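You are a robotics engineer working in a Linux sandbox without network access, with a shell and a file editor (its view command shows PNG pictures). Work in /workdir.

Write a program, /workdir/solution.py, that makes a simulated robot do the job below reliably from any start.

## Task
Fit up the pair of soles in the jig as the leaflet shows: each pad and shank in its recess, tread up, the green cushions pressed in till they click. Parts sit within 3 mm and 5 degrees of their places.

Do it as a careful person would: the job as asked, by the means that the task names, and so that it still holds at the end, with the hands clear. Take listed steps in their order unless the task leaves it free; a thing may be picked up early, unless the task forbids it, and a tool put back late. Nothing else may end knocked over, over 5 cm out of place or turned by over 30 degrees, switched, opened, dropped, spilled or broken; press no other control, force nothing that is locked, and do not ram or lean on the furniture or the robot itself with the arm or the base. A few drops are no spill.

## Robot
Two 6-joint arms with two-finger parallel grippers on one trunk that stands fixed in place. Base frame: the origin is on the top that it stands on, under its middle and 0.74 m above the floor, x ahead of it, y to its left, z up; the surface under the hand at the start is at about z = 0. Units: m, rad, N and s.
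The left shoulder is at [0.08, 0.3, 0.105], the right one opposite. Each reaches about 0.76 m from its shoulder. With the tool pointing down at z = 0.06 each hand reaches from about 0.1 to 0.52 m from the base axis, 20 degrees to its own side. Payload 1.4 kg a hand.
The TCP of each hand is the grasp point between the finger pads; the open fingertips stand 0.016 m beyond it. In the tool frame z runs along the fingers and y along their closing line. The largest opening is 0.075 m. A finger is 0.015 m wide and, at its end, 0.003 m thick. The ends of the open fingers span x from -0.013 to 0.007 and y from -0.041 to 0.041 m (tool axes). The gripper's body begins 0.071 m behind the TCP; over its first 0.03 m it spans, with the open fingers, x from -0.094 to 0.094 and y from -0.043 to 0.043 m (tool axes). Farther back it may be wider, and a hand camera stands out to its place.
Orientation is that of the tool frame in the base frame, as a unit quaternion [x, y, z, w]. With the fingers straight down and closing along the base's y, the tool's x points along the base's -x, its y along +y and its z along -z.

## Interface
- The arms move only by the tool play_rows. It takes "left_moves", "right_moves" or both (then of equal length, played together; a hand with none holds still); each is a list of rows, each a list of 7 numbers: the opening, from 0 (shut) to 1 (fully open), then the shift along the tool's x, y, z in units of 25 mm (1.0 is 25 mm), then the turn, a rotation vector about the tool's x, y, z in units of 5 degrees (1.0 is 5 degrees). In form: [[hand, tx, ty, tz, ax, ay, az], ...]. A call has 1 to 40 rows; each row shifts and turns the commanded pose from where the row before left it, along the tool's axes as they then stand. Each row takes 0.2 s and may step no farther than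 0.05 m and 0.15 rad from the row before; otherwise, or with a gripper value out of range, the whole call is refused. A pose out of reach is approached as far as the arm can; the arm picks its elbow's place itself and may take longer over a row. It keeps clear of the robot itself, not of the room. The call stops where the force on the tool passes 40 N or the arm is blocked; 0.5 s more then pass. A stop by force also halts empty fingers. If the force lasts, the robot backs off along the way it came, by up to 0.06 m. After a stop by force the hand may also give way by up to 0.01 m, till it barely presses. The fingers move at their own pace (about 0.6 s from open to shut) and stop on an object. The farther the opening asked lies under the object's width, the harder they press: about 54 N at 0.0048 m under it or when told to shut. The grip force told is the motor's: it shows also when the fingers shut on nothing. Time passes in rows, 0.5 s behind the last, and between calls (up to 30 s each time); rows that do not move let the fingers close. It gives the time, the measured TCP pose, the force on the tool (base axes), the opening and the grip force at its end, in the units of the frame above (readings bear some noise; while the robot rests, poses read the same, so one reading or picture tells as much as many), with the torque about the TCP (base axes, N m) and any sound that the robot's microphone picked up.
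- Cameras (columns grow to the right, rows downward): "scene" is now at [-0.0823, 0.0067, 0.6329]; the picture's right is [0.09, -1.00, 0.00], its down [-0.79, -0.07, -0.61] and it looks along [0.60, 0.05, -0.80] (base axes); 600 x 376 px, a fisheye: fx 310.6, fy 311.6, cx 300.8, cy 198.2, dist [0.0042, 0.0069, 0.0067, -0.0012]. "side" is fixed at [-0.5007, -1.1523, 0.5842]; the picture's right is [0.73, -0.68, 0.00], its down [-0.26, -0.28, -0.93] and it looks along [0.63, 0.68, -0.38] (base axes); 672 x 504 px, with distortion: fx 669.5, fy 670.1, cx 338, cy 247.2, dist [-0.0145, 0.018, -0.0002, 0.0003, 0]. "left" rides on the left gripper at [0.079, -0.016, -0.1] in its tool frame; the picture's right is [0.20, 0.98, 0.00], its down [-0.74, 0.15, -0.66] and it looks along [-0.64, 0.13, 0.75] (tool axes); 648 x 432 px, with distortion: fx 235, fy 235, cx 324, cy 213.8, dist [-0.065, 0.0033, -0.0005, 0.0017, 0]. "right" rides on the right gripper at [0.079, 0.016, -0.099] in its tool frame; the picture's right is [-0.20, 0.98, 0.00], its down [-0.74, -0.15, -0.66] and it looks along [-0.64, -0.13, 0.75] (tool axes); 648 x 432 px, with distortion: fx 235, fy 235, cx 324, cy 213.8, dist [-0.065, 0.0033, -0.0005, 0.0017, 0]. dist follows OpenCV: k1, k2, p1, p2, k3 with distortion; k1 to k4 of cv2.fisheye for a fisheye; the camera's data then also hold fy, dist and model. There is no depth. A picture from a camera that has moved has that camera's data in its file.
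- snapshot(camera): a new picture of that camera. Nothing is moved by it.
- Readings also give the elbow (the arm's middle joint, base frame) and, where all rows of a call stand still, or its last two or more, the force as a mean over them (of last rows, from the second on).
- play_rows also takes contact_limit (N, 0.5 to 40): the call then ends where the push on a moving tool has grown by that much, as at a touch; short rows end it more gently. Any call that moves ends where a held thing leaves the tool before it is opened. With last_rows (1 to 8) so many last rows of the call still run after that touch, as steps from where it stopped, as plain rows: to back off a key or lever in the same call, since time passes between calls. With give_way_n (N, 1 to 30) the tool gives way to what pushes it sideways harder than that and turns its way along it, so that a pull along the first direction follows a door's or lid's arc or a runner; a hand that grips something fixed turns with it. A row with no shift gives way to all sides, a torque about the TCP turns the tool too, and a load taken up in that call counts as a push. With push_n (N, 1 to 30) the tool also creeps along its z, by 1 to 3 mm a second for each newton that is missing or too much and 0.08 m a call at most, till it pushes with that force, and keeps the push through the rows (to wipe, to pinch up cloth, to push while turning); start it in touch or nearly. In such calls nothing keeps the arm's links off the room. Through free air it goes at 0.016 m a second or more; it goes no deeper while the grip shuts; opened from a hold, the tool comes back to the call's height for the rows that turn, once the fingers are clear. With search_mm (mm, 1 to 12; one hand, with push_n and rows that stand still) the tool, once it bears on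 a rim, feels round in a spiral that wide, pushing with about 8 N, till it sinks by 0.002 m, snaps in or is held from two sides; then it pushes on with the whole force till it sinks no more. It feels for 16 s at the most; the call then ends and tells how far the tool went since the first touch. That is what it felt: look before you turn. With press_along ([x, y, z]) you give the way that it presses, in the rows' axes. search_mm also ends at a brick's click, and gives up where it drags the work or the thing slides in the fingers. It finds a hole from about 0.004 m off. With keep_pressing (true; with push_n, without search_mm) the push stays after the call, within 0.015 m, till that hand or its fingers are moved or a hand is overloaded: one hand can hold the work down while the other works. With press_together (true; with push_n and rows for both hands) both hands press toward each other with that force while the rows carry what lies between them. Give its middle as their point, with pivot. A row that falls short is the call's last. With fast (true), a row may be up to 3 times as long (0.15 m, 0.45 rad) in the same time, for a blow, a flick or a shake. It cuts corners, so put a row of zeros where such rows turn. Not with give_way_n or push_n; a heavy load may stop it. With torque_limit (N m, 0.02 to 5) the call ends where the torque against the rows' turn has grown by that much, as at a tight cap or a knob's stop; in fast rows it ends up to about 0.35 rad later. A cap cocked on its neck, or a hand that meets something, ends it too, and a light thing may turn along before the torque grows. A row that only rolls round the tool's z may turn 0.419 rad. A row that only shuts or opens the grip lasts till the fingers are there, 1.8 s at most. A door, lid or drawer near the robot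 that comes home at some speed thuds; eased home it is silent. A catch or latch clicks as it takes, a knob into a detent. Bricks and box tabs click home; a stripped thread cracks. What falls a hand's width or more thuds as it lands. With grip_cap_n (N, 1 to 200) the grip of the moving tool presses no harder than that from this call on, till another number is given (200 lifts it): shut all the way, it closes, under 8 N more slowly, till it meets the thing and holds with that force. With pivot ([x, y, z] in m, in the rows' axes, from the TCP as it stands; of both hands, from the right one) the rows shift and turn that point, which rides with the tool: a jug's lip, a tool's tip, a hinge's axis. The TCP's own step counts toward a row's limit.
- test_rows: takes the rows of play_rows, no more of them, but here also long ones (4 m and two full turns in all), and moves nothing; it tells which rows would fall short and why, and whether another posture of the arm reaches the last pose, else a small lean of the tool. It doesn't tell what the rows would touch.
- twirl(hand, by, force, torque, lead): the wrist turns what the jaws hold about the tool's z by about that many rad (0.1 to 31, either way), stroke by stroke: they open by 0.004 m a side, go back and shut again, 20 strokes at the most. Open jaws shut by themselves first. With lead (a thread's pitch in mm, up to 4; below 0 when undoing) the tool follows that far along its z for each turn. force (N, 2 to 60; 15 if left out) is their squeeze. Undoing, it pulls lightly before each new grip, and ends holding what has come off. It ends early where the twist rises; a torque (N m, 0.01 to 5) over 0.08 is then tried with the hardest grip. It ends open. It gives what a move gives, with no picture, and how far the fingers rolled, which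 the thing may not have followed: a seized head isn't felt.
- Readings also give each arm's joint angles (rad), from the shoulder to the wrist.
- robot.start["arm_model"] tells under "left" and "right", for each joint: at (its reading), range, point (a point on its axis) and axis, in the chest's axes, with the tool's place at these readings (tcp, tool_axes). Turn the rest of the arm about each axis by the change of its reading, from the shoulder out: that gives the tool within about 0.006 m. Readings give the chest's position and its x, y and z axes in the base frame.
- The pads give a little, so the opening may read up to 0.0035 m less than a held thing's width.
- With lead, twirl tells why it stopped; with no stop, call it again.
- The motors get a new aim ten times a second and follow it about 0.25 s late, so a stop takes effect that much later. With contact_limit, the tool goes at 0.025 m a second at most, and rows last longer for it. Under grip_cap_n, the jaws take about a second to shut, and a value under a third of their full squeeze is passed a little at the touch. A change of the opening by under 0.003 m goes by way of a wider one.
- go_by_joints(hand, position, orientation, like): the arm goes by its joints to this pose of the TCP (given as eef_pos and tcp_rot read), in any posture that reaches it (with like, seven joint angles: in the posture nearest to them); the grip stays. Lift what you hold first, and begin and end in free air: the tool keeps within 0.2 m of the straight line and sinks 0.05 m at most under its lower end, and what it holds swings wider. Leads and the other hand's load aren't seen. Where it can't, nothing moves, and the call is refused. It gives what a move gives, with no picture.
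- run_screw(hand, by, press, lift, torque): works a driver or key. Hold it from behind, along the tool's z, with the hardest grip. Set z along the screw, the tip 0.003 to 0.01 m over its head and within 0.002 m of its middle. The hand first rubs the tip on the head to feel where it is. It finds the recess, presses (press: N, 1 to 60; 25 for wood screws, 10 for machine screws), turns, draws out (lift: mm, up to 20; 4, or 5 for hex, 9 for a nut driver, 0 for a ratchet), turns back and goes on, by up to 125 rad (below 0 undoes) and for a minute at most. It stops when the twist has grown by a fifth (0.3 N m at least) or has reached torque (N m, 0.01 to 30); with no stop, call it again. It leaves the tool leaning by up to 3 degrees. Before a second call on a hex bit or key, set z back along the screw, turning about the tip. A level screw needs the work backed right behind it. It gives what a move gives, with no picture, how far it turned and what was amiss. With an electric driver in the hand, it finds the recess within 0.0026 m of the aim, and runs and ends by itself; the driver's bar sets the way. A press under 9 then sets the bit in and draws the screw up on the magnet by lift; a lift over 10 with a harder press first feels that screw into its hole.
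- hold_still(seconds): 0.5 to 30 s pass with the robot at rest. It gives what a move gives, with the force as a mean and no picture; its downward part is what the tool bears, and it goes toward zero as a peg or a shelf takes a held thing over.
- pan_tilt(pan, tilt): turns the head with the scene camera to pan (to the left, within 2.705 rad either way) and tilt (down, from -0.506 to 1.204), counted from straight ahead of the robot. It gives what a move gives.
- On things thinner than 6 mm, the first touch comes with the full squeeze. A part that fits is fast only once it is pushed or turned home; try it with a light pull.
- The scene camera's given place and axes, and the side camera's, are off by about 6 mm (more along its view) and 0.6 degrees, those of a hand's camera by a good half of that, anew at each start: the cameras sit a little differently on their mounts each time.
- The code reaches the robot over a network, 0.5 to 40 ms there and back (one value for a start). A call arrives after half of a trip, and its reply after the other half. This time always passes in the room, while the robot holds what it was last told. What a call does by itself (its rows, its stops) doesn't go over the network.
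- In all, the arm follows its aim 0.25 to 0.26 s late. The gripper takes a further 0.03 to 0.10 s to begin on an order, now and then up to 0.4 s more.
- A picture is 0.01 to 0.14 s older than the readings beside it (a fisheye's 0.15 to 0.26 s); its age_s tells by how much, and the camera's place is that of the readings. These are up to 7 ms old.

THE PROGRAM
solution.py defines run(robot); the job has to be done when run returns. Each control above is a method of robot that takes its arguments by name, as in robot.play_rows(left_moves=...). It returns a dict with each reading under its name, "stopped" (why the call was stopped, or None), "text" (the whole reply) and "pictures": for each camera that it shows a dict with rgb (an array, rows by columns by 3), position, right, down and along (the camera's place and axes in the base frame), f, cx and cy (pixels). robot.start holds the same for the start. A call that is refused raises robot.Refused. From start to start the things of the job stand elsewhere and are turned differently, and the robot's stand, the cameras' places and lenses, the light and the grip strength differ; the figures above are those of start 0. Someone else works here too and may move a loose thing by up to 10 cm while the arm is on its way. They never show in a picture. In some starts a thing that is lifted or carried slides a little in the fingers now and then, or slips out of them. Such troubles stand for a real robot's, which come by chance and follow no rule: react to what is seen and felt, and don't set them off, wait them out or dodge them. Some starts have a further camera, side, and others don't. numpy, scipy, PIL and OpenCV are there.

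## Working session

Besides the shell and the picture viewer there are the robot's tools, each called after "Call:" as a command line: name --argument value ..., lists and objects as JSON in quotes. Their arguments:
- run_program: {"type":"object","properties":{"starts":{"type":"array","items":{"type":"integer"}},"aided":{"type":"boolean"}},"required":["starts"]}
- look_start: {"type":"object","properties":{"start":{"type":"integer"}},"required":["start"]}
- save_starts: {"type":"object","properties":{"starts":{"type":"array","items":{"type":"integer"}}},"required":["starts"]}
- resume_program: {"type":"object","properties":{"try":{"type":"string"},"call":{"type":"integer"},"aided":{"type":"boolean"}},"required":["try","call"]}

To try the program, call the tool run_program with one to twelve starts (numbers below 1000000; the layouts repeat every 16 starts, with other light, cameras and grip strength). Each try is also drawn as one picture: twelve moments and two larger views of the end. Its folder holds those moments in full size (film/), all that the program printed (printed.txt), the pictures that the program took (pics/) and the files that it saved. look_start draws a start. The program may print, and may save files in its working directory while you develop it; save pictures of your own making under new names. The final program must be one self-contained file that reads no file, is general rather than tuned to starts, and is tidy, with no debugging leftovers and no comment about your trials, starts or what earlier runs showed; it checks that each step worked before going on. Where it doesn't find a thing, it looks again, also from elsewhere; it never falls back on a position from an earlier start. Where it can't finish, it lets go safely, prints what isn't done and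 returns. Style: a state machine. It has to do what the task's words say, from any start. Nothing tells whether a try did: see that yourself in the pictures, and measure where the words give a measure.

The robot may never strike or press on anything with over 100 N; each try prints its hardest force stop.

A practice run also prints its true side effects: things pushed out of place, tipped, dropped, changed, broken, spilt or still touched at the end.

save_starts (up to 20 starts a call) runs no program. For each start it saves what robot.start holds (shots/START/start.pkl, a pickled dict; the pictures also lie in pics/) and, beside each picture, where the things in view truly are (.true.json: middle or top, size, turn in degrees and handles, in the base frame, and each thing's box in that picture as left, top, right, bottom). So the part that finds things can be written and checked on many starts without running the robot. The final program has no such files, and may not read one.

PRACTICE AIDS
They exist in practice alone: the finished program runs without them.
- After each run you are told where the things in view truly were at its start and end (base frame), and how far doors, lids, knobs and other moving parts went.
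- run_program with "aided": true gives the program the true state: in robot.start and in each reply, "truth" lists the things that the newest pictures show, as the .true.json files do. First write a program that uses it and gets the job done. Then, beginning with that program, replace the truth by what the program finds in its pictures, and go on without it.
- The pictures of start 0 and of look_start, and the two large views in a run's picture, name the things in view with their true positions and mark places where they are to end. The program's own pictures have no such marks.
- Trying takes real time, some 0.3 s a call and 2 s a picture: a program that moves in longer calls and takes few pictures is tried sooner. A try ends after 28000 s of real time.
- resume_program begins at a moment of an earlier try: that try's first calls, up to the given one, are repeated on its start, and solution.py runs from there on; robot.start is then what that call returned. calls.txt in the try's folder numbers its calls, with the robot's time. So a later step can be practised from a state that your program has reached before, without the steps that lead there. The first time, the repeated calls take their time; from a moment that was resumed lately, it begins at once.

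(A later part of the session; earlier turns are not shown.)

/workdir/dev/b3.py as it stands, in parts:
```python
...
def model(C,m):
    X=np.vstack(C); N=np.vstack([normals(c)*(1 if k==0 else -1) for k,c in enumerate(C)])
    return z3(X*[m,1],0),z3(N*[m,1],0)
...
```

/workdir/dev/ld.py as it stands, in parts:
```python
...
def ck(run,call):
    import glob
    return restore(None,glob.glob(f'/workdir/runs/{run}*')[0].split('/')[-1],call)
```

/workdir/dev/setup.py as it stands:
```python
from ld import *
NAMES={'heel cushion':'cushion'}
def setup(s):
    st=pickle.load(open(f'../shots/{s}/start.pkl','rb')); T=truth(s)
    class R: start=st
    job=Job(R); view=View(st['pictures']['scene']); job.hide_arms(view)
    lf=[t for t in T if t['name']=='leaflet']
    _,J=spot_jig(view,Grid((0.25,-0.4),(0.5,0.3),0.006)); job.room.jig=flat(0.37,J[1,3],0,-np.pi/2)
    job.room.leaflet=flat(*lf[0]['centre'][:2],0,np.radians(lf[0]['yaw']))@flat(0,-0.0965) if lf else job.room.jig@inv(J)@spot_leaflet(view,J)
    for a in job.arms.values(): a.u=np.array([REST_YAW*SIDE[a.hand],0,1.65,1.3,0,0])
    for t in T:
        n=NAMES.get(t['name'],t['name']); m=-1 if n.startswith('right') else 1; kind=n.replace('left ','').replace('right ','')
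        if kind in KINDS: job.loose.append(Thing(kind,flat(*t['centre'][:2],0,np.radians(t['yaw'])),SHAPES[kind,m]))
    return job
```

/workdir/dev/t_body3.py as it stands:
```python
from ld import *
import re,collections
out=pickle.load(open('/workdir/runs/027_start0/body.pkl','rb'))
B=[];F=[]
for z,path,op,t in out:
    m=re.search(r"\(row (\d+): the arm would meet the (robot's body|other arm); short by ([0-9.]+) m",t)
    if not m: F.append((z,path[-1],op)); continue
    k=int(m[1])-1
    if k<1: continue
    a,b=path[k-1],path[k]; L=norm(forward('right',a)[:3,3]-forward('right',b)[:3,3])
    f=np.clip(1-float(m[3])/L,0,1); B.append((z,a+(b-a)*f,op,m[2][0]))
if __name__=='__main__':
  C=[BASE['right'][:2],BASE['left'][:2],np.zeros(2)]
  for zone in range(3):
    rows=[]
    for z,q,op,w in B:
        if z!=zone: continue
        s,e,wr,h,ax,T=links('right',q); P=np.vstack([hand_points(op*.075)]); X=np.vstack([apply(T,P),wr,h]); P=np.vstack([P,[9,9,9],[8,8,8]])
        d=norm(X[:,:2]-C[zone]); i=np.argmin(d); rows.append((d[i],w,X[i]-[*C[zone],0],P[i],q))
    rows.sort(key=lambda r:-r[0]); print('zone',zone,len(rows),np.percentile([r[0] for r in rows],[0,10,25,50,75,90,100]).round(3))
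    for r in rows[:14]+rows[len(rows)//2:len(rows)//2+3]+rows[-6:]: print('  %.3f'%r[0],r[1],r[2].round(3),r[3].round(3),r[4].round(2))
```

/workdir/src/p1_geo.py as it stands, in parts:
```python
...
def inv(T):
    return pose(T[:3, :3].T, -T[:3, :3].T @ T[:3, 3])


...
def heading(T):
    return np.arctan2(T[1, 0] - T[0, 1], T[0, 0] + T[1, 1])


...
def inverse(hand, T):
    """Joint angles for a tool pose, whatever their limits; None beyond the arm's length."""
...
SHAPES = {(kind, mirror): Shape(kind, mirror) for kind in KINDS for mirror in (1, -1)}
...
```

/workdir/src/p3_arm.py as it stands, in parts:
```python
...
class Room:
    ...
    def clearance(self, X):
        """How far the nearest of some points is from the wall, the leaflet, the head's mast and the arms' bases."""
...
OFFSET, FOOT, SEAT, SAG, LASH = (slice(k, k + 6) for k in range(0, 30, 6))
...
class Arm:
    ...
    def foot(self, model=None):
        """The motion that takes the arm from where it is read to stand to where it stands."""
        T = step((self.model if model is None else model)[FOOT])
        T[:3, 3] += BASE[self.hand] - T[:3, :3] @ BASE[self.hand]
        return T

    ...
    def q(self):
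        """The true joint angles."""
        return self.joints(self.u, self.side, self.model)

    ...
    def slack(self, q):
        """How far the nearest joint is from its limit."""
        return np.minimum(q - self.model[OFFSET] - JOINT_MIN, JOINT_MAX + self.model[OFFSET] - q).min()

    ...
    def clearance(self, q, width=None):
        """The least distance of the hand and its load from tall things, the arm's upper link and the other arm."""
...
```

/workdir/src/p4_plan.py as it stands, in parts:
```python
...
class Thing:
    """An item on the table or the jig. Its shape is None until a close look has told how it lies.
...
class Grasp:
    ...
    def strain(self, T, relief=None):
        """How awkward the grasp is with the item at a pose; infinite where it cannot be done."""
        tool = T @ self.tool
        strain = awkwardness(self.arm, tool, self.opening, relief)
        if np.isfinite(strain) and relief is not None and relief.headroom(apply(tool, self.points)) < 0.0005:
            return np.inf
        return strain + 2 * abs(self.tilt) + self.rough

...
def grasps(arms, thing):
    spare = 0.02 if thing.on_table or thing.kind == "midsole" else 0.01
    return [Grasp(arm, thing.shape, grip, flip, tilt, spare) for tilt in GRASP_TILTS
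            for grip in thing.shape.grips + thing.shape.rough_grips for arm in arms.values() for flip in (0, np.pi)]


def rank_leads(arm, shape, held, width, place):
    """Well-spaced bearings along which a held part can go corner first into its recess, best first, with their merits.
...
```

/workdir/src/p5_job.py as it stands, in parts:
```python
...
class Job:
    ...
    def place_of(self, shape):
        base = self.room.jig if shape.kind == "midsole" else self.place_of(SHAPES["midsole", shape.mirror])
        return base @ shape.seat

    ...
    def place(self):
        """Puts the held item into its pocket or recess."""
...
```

```bash
cd /workdir; cat src/p2_see.py
```

```text
# ---------------------------------------------------------------------------------------------------- pictures
# Colours as log(R/G), log(B/G) and a range of log brightness, in a picture balanced on the table's green.

PALETTE = {"table": (-0.38, -0.25, -0.9, 0.6), "black": (0, 0, -9, -0.75), "grey": (0, 0, -0.65, 0.1),
           "white": (0, 0, 0.25, 9), "yellow": (0.2, -0.62, -0.3, 9), "blue": (-0.2, 1.0, -9, 9),
           "orange": (0.62, -1.1, -9, 9), "red": (1.2, -0.2, -9, 9), "lime": (-0.65, -1.0, -9, 9)}
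TABLE_RGB = 125 * np.exp([-0.38, 0, -0.25])
DARK = ("black", "grey")


def lookalikes(kind):
    """The colours that a kind of part may show; in strong light orange pales to yellow."""
    return DARK if COLOUR[kind] in DARK else ("orange", "yellow") if COLOUR[kind] == "orange" else (COLOUR[kind],)


def sample(image, uv):
    return map_coordinates(image, [uv[..., 1], uv[..., 0]], order=1, mode="nearest")


class View:
    """A picture, the place of its camera, and a mask of the pixels that show something in the way."""

    def __init__(self, picture, place=None):
        self.lens = picture
        if place is None:
            axes = np.column_stack([picture["right"], picture["down"], picture["along"]])
            place = pose(Rotation.from_matrix(axes).as_matrix(), picture["position"])
        self.place = place
        rgb = cv2.GaussianBlur(np.asarray(picture["rgb"], np.float32), (0, 0), 0.6) + 4
        chroma = np.log(rgb[..., [0, 2]] / rgb[..., 1:2])
        green = (np.abs(chroma - PALETTE["table"][:2]).max(-1) < 0.15) & (rgb[..., 1] > 55)
        self.rgb = rgb * np.float32(TABLE_RGB / np.median(rgb[green], 0)) if green.mean() > 0.02 else rgb
        self.red, self.blue = (np.log(self.rgb[..., k] / self.rgb[..., 1]) for k in (0, 2))
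        self.bright = np.log(self.rgb[..., 1] / TABLE_RGB[1])
        self.hidden = np.zeros(self.bright.shape, np.uint8)
        self.distances = {}

    def pixels(self, X):
        """Where points in the camera's frame show in the picture."""
        z = np.maximum(X[..., 2], 1e-4)
        x, y, k = X[..., 0] / z, X[..., 1] / z, self.lens["dist"]
        r2 = x * x + y * y
        if self.lens["model"] == "fisheye":
            r = np.sqrt(r2) + 1e-12
            t = np.arctan(r)
            scale = t * np.polyval([k[3], k[2], k[1], k[0], 1], t * t) / r
            x, y = x * scale, y * scale
        else:
            r2 = np.minimum(r2, 6.0)
            scale = 1 + r2 * (k[0] + r2 * (k[1] + r2 * k[4]))
            x, y = (x * scale + 2 * k[2] * x * y + k[3] * (r2 + 2 * x * x),
                    y * scale + 2 * k[3] * x * y + k[2] * (r2 + 2 * y * y))
        uv = np.stack([self.lens["f"] * x + self.lens["cx"], self.lens["fy"] * y + self.lens["cy"]], -1) - 0.5
        return np.where(X[..., 2:] > 0.01, np.clip(uv, -3000, 3000), -3000.0)

    def project(self, X):
        return self.pixels(apply(inv(self.place), X))

    def shows(self, uv):
        rows, columns = self.hidden.shape
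        u, v = np.clip(uv[..., 0], 0, columns - 1), np.clip(uv[..., 1], 0, rows - 1)
        inside = (u > 3) & (u < columns - 4) & (v > 3) & (v < rows - 4)
        return inside & (self.hidden[np.int32(v + 0.5), np.int32(u + 0.5)] == 0)

    def hide(self, X, margin):
        """Masks the convex hull of points in the room, with a margin in pixels."""
        X = apply(inv(self.place), X.reshape(-1, 3))
        X = X[X[:, 2] > 0.012]
        if len(X) > 2:
            hull = cv2.convexHull(np.int32(self.pixels(X) + 0.5))
            cv2.fillConvexPoly(self.hidden, hull, 1)
            cv2.polylines(self.hidden, [hull], True, 1, int(2 * margin))

    def hide_hand(self, tool, width, margin):
        for side in (-1, 1):
            corners = apply(tool, finger_corners(width, side))
            for k in range(len(corners) - 1):
                self.hide(corners[k:k + 2], margin)
        for y in np.arange(-0.07, 0.06, 0.02):
            body = itertools.product((-0.03, 0.014), (y, y + 0.02), (-0.061, -0.15))
            self.hide(apply(tool, np.array(list(body))), margin + 3)

    def colour_distance(self, names):
        for name in set(names) - set(self.distances):
            red, blue, low, high = PALETTE[name]
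            if name == "table":
                near = np.float32((np.hypot(self.red - red, self.blue - blue) < 0.25) & (self.bright > -0.5))
                weight = cv2.blur(near, (41, 41)) + 0.02
                red, blue = ((cv2.blur(near * plane, (41, 41)) + 0.02 * usual) / weight
                             for plane, usual in ((self.red, red), (self.blue, blue)))
            shade = 0.6 * (self.bright - np.clip(self.bright, low, high))
            self.distances[name] = np.sqrt((self.red - red) ** 2 + (self.blue - blue) ** 2 + shade ** 2)
        return np.min([self.distances[name] for name in names], 0)

    def likeness(self, names, rivals=None):
        """For each pixel, from -1 to 1: how much nearer its colour is to the named ones than to their rivals."""
        own = self.colour_distance(names)
        other = self.colour_distance([name for name in rivals or PALETTE if name not in names])
        return np.float32((other - own) / (other + own + 1e-6))

    def part_field(self, kind, on_sole=False):
        """A picture that falls at the edge of a kind of part, toward what it lies on: the table or a sole."""
        if COLOUR[kind] in DARK:
            red, green, blue = np.moveaxis(self.rgb, -1, 0)
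            if on_sole:
                return -4 * np.log(cv2.morphologyEx(red + 20, cv2.MORPH_CLOSE, np.ones((7, 7))))
            greenness = cv2.GaussianBlur(green - (red + blue) / 2, (0, 0), 0.7)
            around = cv2.blur(cv2.dilate(cv2.blur(greenness, (3, 3)), np.ones((9, 9))), (7, 7))
            return np.clip(1 - 2 * greenness / np.maximum(around, 10), -1, 1)
        if on_sole:
            return cv2.GaussianBlur(sharpened(self.likeness(lookalikes(kind))), (0, 0), 0.6)
        table = np.array(PALETTE["table"][:2])
        way = PALETTE[COLOUR[kind]][:2] - table
        share = np.float32((np.dstack([self.red, self.blue]) - table) @ way / (way @ way))
        core = cv2.erode(np.float32(share > 0.45), np.ones((3, 3)))
        full = (cv2.blur(core * np.minimum(share, 1.1), (25, 25)) + 0.01) / (cv2.blur(core, (25, 25)) + 0.01)
        return cv2.GaussianBlur(sharpened(2 * share / full - 1), (0, 0), 0.6)

    def from_above(self, field, grid):
        """A field of this picture on a grid of points in the room; 0 where the picture does not show them."""
        uv = self.project(grid)
        values = cv2.remap(field, np.float32(uv[..., 0]), np.float32(uv[..., 1]), cv2.INTER_LINEAR)
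        return np.where(self.shows(uv), values, 0).astype(np.float32)

    def edges(self, field, M, reach, X, N):
        """The steepest fall of a field along the normals N of points X, on a thing at M in the camera's frame."""
        uv = self.pixels(apply(M, X))
        tangent = self.pixels(apply(M, X + 1e-4 * np.cross(UP, N))) - uv
        normal = tangent[:, ::-1] * [1, -1] / (norm(tangent)[:, None] + 1e-12)
        normal *= np.sign(np.sum(normal * (self.pixels(apply(M, X + 1e-4 * N)) - uv), 1))[:, None]
        offsets = np.arange(-reach - 1.5, reach + 1.51, 0.5)
        profile = sample(field, uv[:, None] + offsets[None, :, None] * normal[:, None])
        fall = profile[:, :-4] - profile[:, 4:]
        k, i = np.argmax(fall[:, 1:-1], 1) + 1, np.arange(len(X))
        before, peak, after = fall[i, k - 1], fall[i, k], fall[i, k + 1]
        shift = offsets[k + 2] + 0.25 * (before - after) / np.minimum(before - 2 * peak + after, -1e-6)
        is_peak = (peak >= before) & (peak >= after)
        found = uv + np.where(is_peak, shift, 0)[:, None] * normal
        return found, normal, np.where(is_peak, peak, 0), self.shows(uv) & self.shows(found)


class Fit:
    """The pose of a thing whose edges were matched in a view, moving it only in the ways that `freedom` allows."""

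    def __init__(self, view, field, T, edges, reaches, freedom, contrast):
        freedom = np.asarray(freedom, float)
        free = np.eye(6)[freedom > 0]
        M, moved = inv(view.place) @ T, np.zeros(len(free))
        self.support, self.seen, self.information = 0.0, 0.0, np.zeros((6, 6))
        for reach in reaches:
            X, N = edges(inv(M)[:3, 3]) if callable(edges) else edges
            found, normal, strength, shown = view.edges(field, M, reach, X, N)
            used = shown & (strength > contrast)
            self.seen = shown.mean()
            if used.sum() < 12:
                self.support = 0.0
                break
            X, found, normal = X[used], found[used], normal[used]
            for _ in range(2):
                miss, J = jacobian(lambda v: np.sum((view.pixels(apply(M @ step(v @ free), X)) - found) * normal, 1),
                                   len(free))
                weight = 1 / (1 + (miss / max(0.5, reach / 4)) ** 2)
                H, prior = J.T @ (J * weight[:, None]), np.diag(freedom[freedom > 0] ** -2.0)
                change = -np.linalg.solve(H + prior, J.T @ (weight * miss) + prior @ moved)
                M, moved = M @ step(change @ free), moved + change
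            self.support = np.sum(1 / (1 + (miss + J @ change) ** 2)) / shown.sum()
            self.information = free.T @ H @ free
        self.pose = view.place @ M


ON_PLANE = (0.05, 0.05, 0, 0, 0, 1.0)
IN_SPACE = (0.02, 0.02, 0.02, 0.1, 0.1, 0.1)


class Grid:
    """Evenly spaced points over a rectangle of the table; rows run along x and columns along y."""

    def __init__(self, low, high, spacing):
        self.low, self.spacing = np.array(low, float), spacing
        self.xy = np.stack(np.meshgrid(*(np.arange(a, b, spacing) for a, b in zip(low, high)), indexing="ij"), -1)

    def at(self, z):
        return np.dstack([self.xy, np.full(self.xy.shape[:2], z)])

    def stencil(self, layers, radius, yaw):
        """A template of filled outlines, each with its value, turned by yaw; its weights sum to 1."""
        half = int(radius / self.spacing) + 1
        image = np.zeros((2 * half + 1,) * 2, np.float32)
        for points, value in layers:
            corners = (points @ rz(yaw)[:2, :2].T)[:, ::-1] / self.spacing + half
            cv2.fillPoly(image, [np.int32(corners * 16)], value, shift=4)
        return image / np.abs(image).sum()

    def match(self, fields, layers, radius, yaws):
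        """The best score and pose of templates on fields seen from above."""
        best = (-1.0, None)
        for yaw in yaws:
            score = sum(cv2.filter2D(field, -1, self.stencil(layer, radius, yaw), borderType=cv2.BORDER_CONSTANT)
                        for field, layer in zip(fields, layers)) / len(fields)
            k = np.unravel_index(np.argmax(score), score.shape)
            if score[k] > best[0]:
                best = (float(score[k]), flat(*self.xy[k], 0, yaw))
        return best


def box(half, grow=0.0):
    return np.array([[-1, -1], [1, -1], [1, 1], [-1, 1]]) * (np.asarray(half) + grow)


def sharpened(field):
    return np.clip(3 * field, -1, 1)


def spot_jig(view, grid):
    plate = view.from_above(sharpened(view.likeness(DARK)), grid.at(JIG_TOP))
    shade = view.from_above(view.bright, grid.at(JIG_TOP))
    on_plate = np.float32(plate > 0)
    mean = cv2.blur(shade * on_plate, (21, 21)) / (cv2.blur(on_plate, (21, 21)) + 1e-3)
    relief = np.clip(10 * (shade - mean), -1, 1) * on_plate
    pockets = [(SHAPES["midsole", m].recess + [m * POCKET_X, 0], -1) for m in (1, -1)]
    layers = [[(box(JIG_HALF, 0.025), -1), (box(JIG_HALF), 1)], [(box(JIG_HALF), 1)] + pockets]
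    return grid.match([plate, relief], layers, 0.24, np.radians(np.arange(0, 360, 4)))


def spot_midsoles(view, z=0.0):
    """Matches of either midsole on the large patches of their recesses' yellow, as (score, shape, pose), best first."""
    pale, yellow = (sharpened(view.likeness(names)) for names in (["white", "yellow"], ["yellow"]))
    height = z + MIDSOLE_HEIGHT - 0.002

    def match(shape, middle, half, spacing, yaws):
        rim, grid = shape.outline, Grid(middle - half, middle + half, spacing)
        recesses = [(SHAPES[kind, shape.mirror].recess + SHAPES[kind, shape.mirror].seat[:2, 3], 1) for kind in PARTS]
        layers = [[(rim.grown(0.02), -1), (rim.grown(0.008), 0), (rim.points, 1)], [(rim.points, -1)] + recesses]
        return grid.match([view.from_above(field, grid.at(height)) for field in (pale, yellow)], layers, 0.16, yaws)

    table, spots = Grid((0, -0.95), (0.7, 0.85), 0.004), []
    patches = cv2.morphologyEx(np.uint8(view.from_above(yellow, table.at(height)) > 0), cv2.MORPH_OPEN, np.ones((3, 3)))
    count, labels, stats, _ = cv2.connectedComponentsWithStats(cv2.dilate(patches, np.ones((7, 7))))
    for k, mirror in itertools.product(1 + np.argsort(-stats[1:, 4])[:4], (1, -1)):
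        if stats[k, 4] * table.spacing ** 2 > 0.004:
            shape = SHAPES["midsole", mirror]
            _, T = match(shape, table.xy[labels == k].mean(0), 0.22, 0.006, np.radians(np.arange(0, 360, 6)))
            score, T = match(shape, T[:2, 3], 0.17, 0.003, heading(T) + np.radians(np.arange(-4, 5, 1)))
            spots.append((score, shape, raised(T, z)))
    return sorted(spots, key=lambda spot: -spot[0])


def spot_parts(view, grid, z=0.005):
    """Patches of a part's colour and size that lie on the table's green, as (kind, x and y) pairs."""
    points = grid.at(z)
    table = view.from_above(view.likeness(["table"]), points)
    shade = view.from_above(view.bright, points)
    spots = []
    for kind in ("cushion", "toe pad", "inner pad", "outer pad", "shank"):
        field = view.likeness(lookalikes(kind))
        mask = cv2.morphologyEx(np.uint8(view.from_above(field, points) > 0), cv2.MORPH_OPEN, np.ones((3, 3)))
        count, labels, stats, _ = cv2.connectedComponentsWithStats(mask)
        for k in range(1, count):
            if not 3e-4 < stats[k, 4] * grid.spacing ** 2 < 5e-3 or max(stats[k, 2:4]) * grid.spacing > 0.11:
                continue
            patch = np.uint8(labels == k)
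            near, far = (cv2.dilate(patch, np.ones((2 * int(d / grid.spacing) + 1,) * 2)) for d in (0.008, 0.02))
            ring = table[far > near]
            if np.sum(ring > 0) > 0.55 * np.sum(ring != 0) > 0.15 * len(ring):
                around = np.median(shade[(far > near) & (table > 0)])
                black = kind == "shank" and np.percentile(shade[patch > 0], 70) - around < -0.55
                spots.append(("heel pad" if black else kind, grid.xy[patch > 0].mean(0)))
    return spots


def spot_leaflet(view, jig):
    """The pose of the middle of the leaflet's front foot, with y leading away from the jig; None if not seen."""
    def border(half, grow):
        foot = [(k * half, -grow) for k in np.linspace(-0.97, 0.97, 20)]
        x, z = np.array(foot + [(k * (half + grow), h) for k in (-1, 1) for h in np.linspace(0.005, 0.06, 8)]).T
        return np.column_stack([x, LEAFLET_LEAN * z, z])

    shade, best = np.log(view.rgb.min(-1)), (0.35, None)
    shifts = Grid((-0.2, JIG_HALF[1]), (0.2, JIG_HALF[1] + 0.11), 0.004).at(0.0).reshape(-1, 1, 3)
    for yaw, half in itertools.product(np.radians(np.arange(-12, 13)), LEAFLET_HALF * np.array([0.97, 1, 1.03])):
        paper, beside = (sample(shade, view.project(apply(jig, shifts + border(half, grow) @ rz(yaw).T)))
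                         for grow in (-0.004, 0.004))
        score = np.clip(paper - beside, -1, 1).mean(1)
        if score.max() > best[0]:
            best = (score.max(), jig @ flat(*shifts[score.argmax(), 0], yaw))
    log("   leaflet", best[0])  #DEV
    return best[1]


def fit_midsole(view, mirror, T, reaches, freedom, recesses=PARTS):
    return Fit(view, view.rgb.min(-1), T, midsole_edges(mirror, recesses), reaches, freedom, 10)


def fit_part(view, shape, T, reaches, freedom, field=None):
    field = view.part_field(shape.kind) if field is None else field
    freedom = np.array(freedom) * [1, 1, 1, 1, 1, shape.kind != "cushion"]
    return Fit(view, field, T, shape.silhouette, reaches, freedom, 0.3)


def identify_part(view, kind, xy, z=0.0):
    """The best fitting shape and fit for a patch of a kind's colour, over all turns and all parts of that colour."""
    field = view.part_field(kind, z > 0)
    shapes = [SHAPES[other, mirror] for other in PARTS if lookalikes(other) == lookalikes(kind)
              for mirror in ((1, -1) if other in HANDED else (1,))]
    yaws = [0.0] if kind == "cushion" else np.radians(np.arange(0, 360, 24))
    reach = max(3, int(0.006 * view.lens["f"] / norm(view.place[:3, 3] - [*xy, z])))
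    fits = [(shape, fit_part(view, shape, flat(*xy, z, yaw), (reach, reach, 3), ON_PLANE, field))
            for shape in shapes for yaw in yaws]
    fits.sort(key=lambda pair: -pair[1].support * pair[1].seen)
    fits = [(shape, fit_part(view, shape, fit.pose, (3, 2), ON_PLANE, field)) for shape, fit in fits[:6]]
    return max(fits, key=lambda pair: pair[1].support * (1 + pair[1].seen))


def misfit(view, shape, seat):
    """How far a part's edge strays from where it would be in its recess, and how much of that edge is in sight."""
    M = inv(view.place) @ seat
    eye = inv(M)[:3, 3]
    X, N = shape.silhouette(eye, RECESS_DEPTH)
    uv = view.pixels(apply(M, X))
    reach = max(3, int(0.006 * view.lens["f"] / norm(eye)))
    found, normal, strength, shown = view.edges(view.part_field(shape.kind, True), M, reach, X, N)
    scale = np.maximum(np.sum((view.pixels(apply(M, X + 1e-3 * N)) - uv) * normal, 1) / 1e-3, 1)
    stray = np.where(strength > 0.3, np.abs(np.sum((found - uv) * normal, 1)) / scale, 0.006) * shown
    return median_filter(stray, 9, mode="wrap").max(), shown.mean()
```

```bash
cd /workdir; ls runs | tail -15; cat dev/ld.py | head -60; cat dev/t_plan.py; cat runs/024_start42/printed.txt | sort | uniq -c; cat runs/024_start41/printed.txt | sort | uniq -c;  cat runs/024_start40/printed.txt | sort | uniq -c
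```

```text
022_start2
022_start3
023_start20
023_start22
023_start24
023_start28
024_start36
024_start37
024_start39
024_start40
024_start41
024_start42
025_start0
026_start0
027_start0
import glob,pickle,sys,time
from util import *
for _f in sorted(glob.glob('/workdir/src/p[0-9]*.py')): exec(compile(open(_f).read(),_f,'exec'),globals())
from lay import truth
def draw(view,X,col=(255,0,255),im=None,k=1):
    im=np.array(view.lens['rgb']) if im is None else im
    for u,v in view.project(X): cv2.circle(im,(int((u+.5)*k*16-8),int((v+.5)*k*16-8)),10,col,-1,shift=4)
    return im
def tpose(t): return flat(t['centre'][0],t['centre'][1],t['foot_top_z'][0],np.radians(t['yaw']))
exec(open('/workdir/src/d0_head.py').read()); keep=lambda *a:None
def kept(run):
    out=[]
    with open(f'/workdir/runs/{run}/kept.pkl','rb') as f:
        while True:
            try: out.append(pickle.load(f))
            except EOFError: return out
def kview(d,margin=4):
    v=View(dict(d['lens'],rgb=cv2.imdecode(d['png'],1)),d['place'])
    if 'tool' in d: v.hide_hand(d['tool'],d['width'],margin)
    return v
log=lambda *a:print(*a)

def moves(run):
    out=[]
    with open(glob.glob(f'/workdir/runs/{run}*/moves.pkl')[0],'rb') as f:
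        while True:
            try: out.append(pickle.load(f))
            except EOFError: return out
def ck(run,call):
    import glob
    return restore(None,glob.glob(f'/workdir/runs/{run}*')[0].split('/')[-1],call)
from setup import *
import ld
S=[int(a) for a in sys.argv[1:]] or range(16)
NAMES={'heel cushion':'cushion'}
for s in S:
    job=setup(s)
    print(s,'jig',job.room.jig[:2,3],np.degrees(heading(job.room.jig)).round()); out=[]
    ld.log=lambda *a:None; log=ld.log
    for thing in sorted(job.loose,key=lambda t:KINDS.index(t.kind)):
        job.thing=thing; txt=''; t0=time.time(); x0=thing.xy.round(2)
        nv=len(viewpoints(job.arms,thing.top,look_distance(thing)))
        for n in range(8):
            try:
                state=job.plan()
                if state=='fetch':
                    arm,tool,shift=plan_push(job.arms,thing,job.relief()); thing.pose=flat(*shift)@thing.pose; txt+=' DRAG(%s %.2f t%.2f)'%(arm.hand[0],norm(shift),np.arccos(-tool[2,2])); continue
            except Setback as e: txt+=' !!!'+str(e); break
            g=job.grasp; txt+=' %s%d%s'%(g.arm.hand[0],round(np.degrees(g.tilt)),'R'*g.rough); thing.pose=job.target; thing.moves+=1
            if job.target[2,3]>0.005:
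                if thing.kind!='midsole': L=rank_leads(g.arm,thing.shape,inv(g.tool),g.width,job.target); txt+=' m%.1f/%d'%(L[0][0]*1e3,len(L))
                break
        job.loose.remove(thing); job.seated[thing.kind,thing.shape.mirror]=thing; thing.pose=job.place_of(thing.shape)
        out.append('%s%s v%d%s %ds'%(thing.kind[:3],x0 if 'DRAG' in txt or '!' in txt else '',nv,txt,time.time()-t0))
    print('   ',' | '.join(out),flush=True)
      1 not done: right toe pad not in place
      2 pick: the right arm fell short: out of reach
     28 plan: neither arm can put the right toe pad in its place
      2 the right shank does not sit in its place
     19 fetch: neither arm can get at the right heel pad
      7 find: no free path for the left arm
      1 not done: right heel pad not in place
      2 pick: no free path for the left arm
      1 pick: the fingers missed the heel pad
      1 place: the right arm fell short: stopped in row 4 (right hand): the held thing left the tool; the commanded pose is now the measured one
      1 finish: it found no way there; nothing moved
      1 not done: left toe pad not in place, right toe pad not in place, left inner pad not in place, right inner pad not in place, left outer pad not in place, right outer pad not in place, left heel pad not in place, right heel pad not in place
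      1 pick: it found no way there; nothing moved
     29 recover: it found no way there; nothing moved
```

```bash
cd /workdir; grep -n "SETBACK plan" runs/024_start42/log.txt | head -2; grep -n "CK" runs/024_start42/log.txt | grep "toe pad" | head -20; cat dev/setup.py
```

```text
511:[ 758.9] SETBACK plan neither arm can put the right toe pad in its place
518:[ 761.8] SETBACK plan neither arm can put the right toe pad in its place
507:[ 752.8] CK 417 find toe pad
510:[ 758.9] CK 419 plan right toe pad
511:[ 758.9] SETBACK plan neither arm can put the right toe pad in its place
512:[ 758.9] CK 419 recover right toe pad
513:[ 760.1] CK 420 choose right toe pad
514:[ 760.1] CK 420 find right toe pad
517:[ 761.8] CK 422 plan right toe pad
518:[ 761.8] SETBACK plan neither arm can put the right toe pad in its place
519:[ 761.8] CK 422 recover right toe pad
520:[ 768.4] CK 424 choose right toe pad
620:[ 930.7] CK 519 find toe pad
623:[ 934.7] CK 521 plan left toe pad
625:[ 934.7] CK 521 pick left toe pad
632:[ 947.0] CK 528 place left toe pad
638:[ 971.9] CK 539 check left toe pad
642:[ 971.9] CK 540 choose left toe pad
688:[1057.9] CK 586 find right toe pad
691:[1061.7] CK 588 plan right toe pad
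692:[1061.7] SETBACK plan neither arm can put the right toe pad in its place
693:[1061.7] CK 588 recover right toe pad
from ld import *
NAMES={'heel cushion':'cushion'}
def setup(s):
    st=pickle.load(open(f'../shots/{s}/start.pkl','rb')); T=truth(s)
    class R: start=st
    job=Job(R); view=View(st['pictures']['scene']); job.hide_arms(view)
    lf=[t for t in T if t['name']=='leaflet']
    _,J=spot_jig(view,Grid((0.25,-0.4),(0.5,0.3),0.006)); job.room.jig=flat(0.37,J[1,3],0,-np.pi/2)
    job.room.leaflet=flat(*lf[0]['centre'][:2],0,np.radians(lf[0]['yaw']))@flat(0,-0.0965) if lf else job.room.jig@inv(J)@spot_leaflet(view,J)
    for a in job.arms.values(): a.u=np.array([REST_YAW*SIDE[a.hand],0,1.65,1.3,0,0])
    for t in T:
        n=NAMES.get(t['name'],t['name']); m=-1 if n.startswith('right') else 1; kind=n.replace('left ','').replace('right ','')
        if kind in KINDS: job.loose.append(Thing(kind,flat(*t['centre'][:2],0,np.radians(t['yaw'])),SHAPES[kind,m]))
    return job
```

```bash
cd /workdir/dev; cat > t_toe.py <<'E'
from ld import *
job,state=ck('024_start42',419)
print(job.room.jig[:3,3],np.degrees(heading(job.room.jig)),job.room.leaflet[:3,3],np.degrees(heading(job.room.leaflet)))
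for a in job.arms.values(): a.failures=[]; print(a.hand,a.model[OFFSET],a.model[FOOT])
for mirror in (-1,1):
  shape=SHAPES['toe pad',mirror]; place=job.place_of(shape); print(shape.name,place[:3,3], len(shape.rough_grips))
  print({round(np.degrees(k)):round(v*1e3,1) for k,v in shape.leeways.items()})
  for g in grasps(job.arms,Thing('toe pad',place,shape)):
    if g.rough or abs(g.tilt)>0.55: continue
    arm=g.arm; tool=place@g.tool; q=inverse(arm.hand,inv(arm.foot())@tool)
    if q is None: print(arm.hand,round(np.degrees(g.tilt)),None); continue
    if arm.slack(q)<-0.3: continue
    s=g.strain(place)
    print(arm.hand,round(np.degrees(g.tilt)),q.round(2),'slack %.2f clear %.3f'%(arm.slack(q),arm.clearance(q,g.opening)),s,[(round(m*1e3,1),round(np.degrees(l))) for m,l in rank_leads(arm,shape,inv(g.tool),g.width,place)])
E
python t_toe.py
```

```text
[ 0.3714 -0.0713  0.    ] -89.78739247805741 [ 0.5648 -0.1865  0.    ] -90.78739247805741
left [ 0.0028  0.002  -0.0003 -0.064   0.0129 -0.0167] [-0.0148 -0.0022  0.001   0.0008 -0.0149  0.    ]
right [-0.0202  0.0082 -0.0086 -0.0375  0.0871  0.0323] [-0.0082 -0.009  -0.0044 -0.0137 -0.0294  0.    ]
right toe pad [ 0.4738 -0.017   0.03  ] 3
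{0: 1.9, 15: 0.4, 30: -1.0, 45: -1.2, 60: 4.2, 75: 4.7, 90: 4.5, 105: 4.1, 120: 3.9, 135: -0.7, 150: -3.4, 165: -2.2, 180: -0.8, 195: 0.8, 210: 2.2, 225: 2.3, 240: 0.9, 255: -0.6, 270: -1.9, 285: -2.7, 300: 0.8, 315: 2.1, 330: 3.3, 345: 3.4}
left 0 None
left 0 None
right 0 None
right 0 None
left -10 None
left -10 None
right -10 None
right -10 None
left 10 None
right 10 None
right 10 [0.46 1.02 0.66 1.44 0.2  1.79] slack -0.01 clear 0.063 inf [(np.float64(1.3), 345)]
left -20 None
left -20 None
right -20 None
right -20 None
left 20 None
right 20 None
right 20 [0.41 0.96 0.84 1.3  0.37 1.75] slack 0.13 clear 0.053 inf [(np.float64(1.2), 345), (np.float64(0.5), 225)]
left -30 None
left -30 [-0.57  0.86  0.95  0.95 -0.36  0.69] slack 0.45 clear 0.071 1.208497064008589 [(np.float64(2.1), 330)]
right -30 [ 0.5   1.    0.65  1.35  0.53 -1.27] slack 0.08 clear 0.050 inf [(np.float64(1.4), 345), (np.float64(0.6), 225)]
right -30 None
left 30 None
right 30 None
right 30 [0.36 0.94 0.96 1.19 0.54 1.72] slack 0.24 clear 0.044 1.3400342867707855 [(np.float64(1.1), 345), (np.float64(0.9), 225)]
left toe pad [ 0.4742 -0.1248  0.03  ] 3
{0: -0.8, 15: -2.2, 30: -3.4, 45: -0.3, 60: 3.9, 75: 4.0, 90: 4.4, 105: 4.8, 120: 4.3, 135: -1.4, 150: -1.0, 165: 0.4, 180: 1.9, 195: 3.3, 210: 3.2, 225: 2.1, 240: 0.6, 255: -2.8, 270: -2.0, 285: -0.6, 300: 0.8, 315: 2.2, 330: 2.2, 345: 0.8}
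left 0 None
left 0 None
right 0 [0.33 0.72 1.17 1.28 0.02 2.13] slack -0.10 clear 0.068 inf []
right 0 [ 0.47  1.03  0.61  1.53  0.03 -0.86] slack -0.09 clear 0.069 inf [(np.float64(0.2), 225)]
left -10 None
left -10 None
right -10 [ 0.39  0.84  0.93  1.49 -0.12  2.19] slack -0.16 clear 0.068 inf []
right -10 [ 0.43  0.83  0.94  1.28  0.16 -0.9 ] slack 0.15 clear 0.069 inf [(np.float64(1.5), 210)]
left 10 None
left 10 None
right 10 [0.27 0.63 1.36 1.1  0.17 2.08] slack -0.05 clear 0.068 inf []
right 10 None
left -20 None
left -20 None
right -20 [ 0.37  0.7   1.17  1.08  0.31 -0.93] slack 0.35 clear 0.069 0.8484711550025881 [(np.float64(1.9), 195)]
left 20 None
left 20 None
right 20 [0.22 0.57 1.51 0.93 0.33 2.05] slack -0.02 clear 0.068 inf [(np.float64(3.1), 75)]
right 20 None
left -30 None
left -30 None
right -30 None
right -30 [ 0.31  0.6   1.37  0.9   0.46 -0.95] slack 0.53 clear 0.069 1.1801343279203986 [(np.float64(3.1), 75), (np.float64(2.1), 195)]
left 30 None
left 30 None
right 30 [0.17 0.54 1.64 0.76 0.5  2.03] slack 0.00 clear 0.068 inf [(np.float64(3.7), 90)]
right 30 None
```

```bash
cd /workdir/dev; ls; cat ../src/e11.py; cat t_body4.py 2>/dev/null || cat t_body3.py
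```

```text
b1.py
b2.py
b3.py
b4.py
b5.py
b6.py
b7.py
b8.py
b9.py
cal5.pkl
cam.py
drv.py
ed.py
edge.py
ex1.py
ex2.py
kfit.py
kin.py
lay.py
ld.py
m0.pkl
m1.pkl
m2.pkl
parts.pkl
seatcases.pkl
setup.py
sh.py
t_body.py
t_body2.py
t_body3.py
t_body4.py
t_body5.py
t_f2.py
t_f3.py
t_fr.py
t_held.py
t_kin.py
t_mid.py
t_plan.py
t_rec.py
t_slide.py
t_sync.py
t_sync2.py
t_toe.py
util.py
v0.pkl
w1.py
w10.py
w11.py
w12.py
w13.py
w14.py
w2.py
w3.py
w4.py
w5.py
w6.py
w7.py
w8.py
w9.py
x0.pkl
x0.py
x1.py
x2.py
x3.py
x4.py
x5.py
x6.py
x7.py
y1.py
y10.py
y11.py
y12.py
y2.py
y3.py
y4.py
y5.py
y6.py
y7.py
y8.py
y9.py
z1.py
z2.py
z3.py
import re
def run(robot):
    robot = Counting(robot); job = Job(robot); arm = job.arms["right"]; rnd = np.random.default_rng(1)
    for a in job.arms.values(): a.rest()
    q0 = np.array([0.0, 0.3, 1.5, 1.2, 0.1, 0.2]); arm.travel(q0)
    def measure(tag):
        us = []
        for s in (1, -1, 1, -1):
            arm.play([q0 + s * 0.05, q0 + s * 0.02, q0]); us.append(arm.u)
        print(tag, (gap(forward("right", q0), forward("right", np.mean(us, 0))) * 1e3).round(2))
    measure("a")
    for k in range(12):
        a = q0 + np.array([-0.7, 0.3, -0.3, 0, 0.2, 1.0]); b = q0 + np.array([-0.3, -0.3, 0.4, 0, -0.3, -0.9])
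        arm.play([a, b, q0])
    measure("loops")
    print(repr(robot.test_rows(right_moves=[[1, 0.1, 0, 0, 0, 0, 0]])["text"]))
    out = []
    for n in range(900):
        zone = n % 3
        while True:
            c = [BASE["right"][:2], BASE["left"][:2], np.zeros(2)][zone]
            p = c + rz(rnd.uniform(-1.5, 1.5))[:2, 0] * rnd.uniform(0.06, 0.16)
            t = rnd.uniform(0, 0.75); R = rotmat(t * rz(rnd.uniform(-np.pi, np.pi))[:, 0]) @ rz(rnd.uniform(-np.pi, np.pi)) @ DOWN
            T = pose(R, [*p, rnd.choice([0.02, 0.02, 0.05, 0.08])]); q = inverse("right", T)
            if q is not None and np.all(q > JOINT_MIN + 0.03) and np.all(q < JOINT_MAX - 0.03) and apply(T, BODY)[:, 2].min() > 0.01: break
        via = np.array([np.clip(q[0], -2, 0.8), 0.45, 1.55, min(1.3, q[3]), q[4], q[5]])
        path = [q0 + (via - q0) * k / 8 for k in range(1, 9)] + [via + (q - via) * k / 14 for k in range(1, 15)]
        poses = [arm.commanded] + [forward("right", x) for x in path]; op = float(rnd.choice([0, 0.7]))
        rows = [[op, *map(float, gap(A, B) / ROW_UNIT)] for A, B in zip(poses, poses[1:])]
        try: text = robot.test_rows(right_moves=rows)["text"]
        except robot.Refused as e: text = "REFUSED " + str(e)
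        out.append((zone, path, op, text))
    pickle.dump(out, open("body.pkl", "wb"))
    print("clock", robot.hold_still(seconds=0.5)["clock"])
from t_body3 import *
from scipy.optimize import minimize
def boxd(X,c,half):
    d=np.abs(X-c)-half; return norm(np.maximum(d,0))+np.minimum(d.max(1),0)
def segd(X,a,b):
    t=np.clip((X-a)@(b-a)/((b-a)@(b-a)),0,1); return norm(X-a-t[:,None]*(b-a))
qo=np.array([1.35,0,1.65,1.3,0,0]); so,eo,*_=links('left',qo)
def pre(q,op):
    s,e,wr,h,ax,T=links('right',q)
    fin=apply(T,np.vstack([finger_corners(op*.075,sd).reshape(-1,3) for sd in (-1,1)]))
    return s,e,wr,h,T,fin
PB=[pre(q,op) for z,q,op,w in B]; PF=[pre(q,op) for z,q,op in F]
names=['fin-plate','fin-col','fin-mast','fin-foot','fin-up','body-col','body-mast','body-up','body-oup','rail-col','rail-mast','rail-up','wrist-mast','fore-mast','body-plate','fin-oup']
def feats(P,p):
    s,e,wr,h,T,fin=P; top,z0,ry,rz_,cx=p
    body=apply(T,np.array([[-0.044,0,z] for z in np.linspace(z0,-0.17,7)]))
    rail=apply(T,np.array([[x,y,rz_] for y in np.linspace(-ry,ry,5) for x in (-0.044-cx,-0.044,-0.044+cx)]))
    col=lambda X:min(segd(X,b*[1,1,0],b*[1,1,0]+top*UP).min() for b in BASE.values())
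    plate=lambda X:min(boxd(X,b*[1,1,0],np.array([0.036,0.1,0.02])).min() for b in BASE.values())
    mast=lambda X:norm(X[:,:2]).min()
    fore=np.linspace(e,wr,10)
    return np.array([plate(fin),col(fin),mast(fin),np.hypot(np.maximum(norm(fin[:,:2])-0.05,0),np.maximum(fin[:,2]-0.02,0)).min(),segd(fin,s,e).min(),col(body),mast(body),segd(body,s,e).min(),segd(body,so,eo).min(),col(rail),mast(rail),segd(rail,s,e).min(),mast(np.linspace(wr,h,4)),mast(fore),plate(body),segd(fin,so,eo).min()])
def fit(p,show=False):
    FB=np.array([feats(P,p) for P in PB]); FF=np.array([feats(P,p) for P in PF])
    m=np.percentile(np.vstack([FB,FF]),0.7,0)
    def loss(m): return np.mean(np.minimum(np.abs((FB-m).min(1)),0.02))+np.mean(np.maximum(0,-(FF-m).min(1)))*2
    for it in range(6):
        for k in range(len(m)):
            c=m[k]+np.linspace(-0.02,0.02,41); L=[loss(np.r_[m[:k],x,m[k+1:]]) for x in c]; m[k]=c[np.argmin(L)]
    if show:
        r=(FB-m).min(1); a=(FB-m).argmin(1)
        for k,n in enumerate(names): print(n.ljust(11),'%.3f'%m[k],(a==k).sum(),np.percentile(r[a==k],[0,10,50,90,100]).round(3) if (a==k).any() else '')
        print('free min',np.sort((FF-m).min(1))[:8].round(3))
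    return loss(m)
p=np.array([0.11,-0.1,0.04,-0.08,0.03]); best=fit(p); print(best)
for it in range(2):
  for k in range(5):
    for d in (0.015,-0.015):
        p2=p.copy(); p2[k]+=d/(1+it); l=fit(p2)
        if l<best: best,p=l,p2; break
print(p,best); fit(p,True)
```

```bash
cd /workdir; grep -n "heel pad" runs/024_start41/log.txt | sed -n 1,12p; grep -n "SETBACK" runs/024_start41/log.txt | head -14
```

```text
122:[ 144.3]    new heel pad [0.096  0.1429]
125:[ 144.3]    new heel pad [ 0.4279 -0.6755]
277:[ 364.7]    match left heel pad 0.91 1.0 [ 0.4294 -0.6769  0.    ] 29.8 [  1.5  -1.4   0.    0.   -0.  520. ]
611:[ 901.0] CK 541 find left heel pad
613:[ 903.9]    match left heel pad 0.89 1.0 [ 0.429  -0.6772  0.    ] 29.7 [-0.5 -0.1 -0.   0.   0.  -2.3]
614:[ 903.9] CK 543 plan left heel pad
615:[ 903.9] plan left heel pad ('right', np.float64(30.0), False, array([ 0.32, -0.44]))
616:[ 903.9] CK 543 pick left heel pad
618:[ 914.1]    match left heel pad 0.91 1.0 [ 0.4294 -0.6778  0.    ] 29.7 [ 0.1 -0.7 -0.  -0.  -0.   1.4]
633:[ 926.4] CK 560 set_down left heel pad
635:[ 936.8] CK 566 find left heel pad
637:[ 940.8]    match left heel pad 0.95 1.0 [ 0.3241 -0.44   -0.    ] 60.6 [ 0.7 -0.9 -0.   0.   0.  12.5]
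167:[ 206.3] SETBACK place the right arm fell short: stopped in row 4 (right hand): the held thing left the tool; the commanded pose is now the measured one
672:[ 993.2] SETBACK pick no free path for the left arm
681:[ 997.5] SETBACK pick no free path for the left arm
1184:[1760.5] SETBACK pick the fingers missed the heel pad
1196:[1774.7] SETBACK fetch neither arm can get at the right heel pad
1240:[1860.7] SETBACK find no free path for the left arm
1245:[1873.0] SETBACK find no free path for the left arm
1289:[1956.6] SETBACK find no free path for the left arm
1294:[1975.1] SETBACK find no free path for the left arm
1299:[1992.8] SETBACK find no free path for the left arm
1304:[2010.5] SETBACK find no free path for the left arm
1309:[2028.3] SETBACK find no free path for the left arm
1344:[2116.5] SETBACK fetch neither arm can get at the right heel pad
1364:[2149.9] SETBACK fetch neither arm can get at the right heel pad
```

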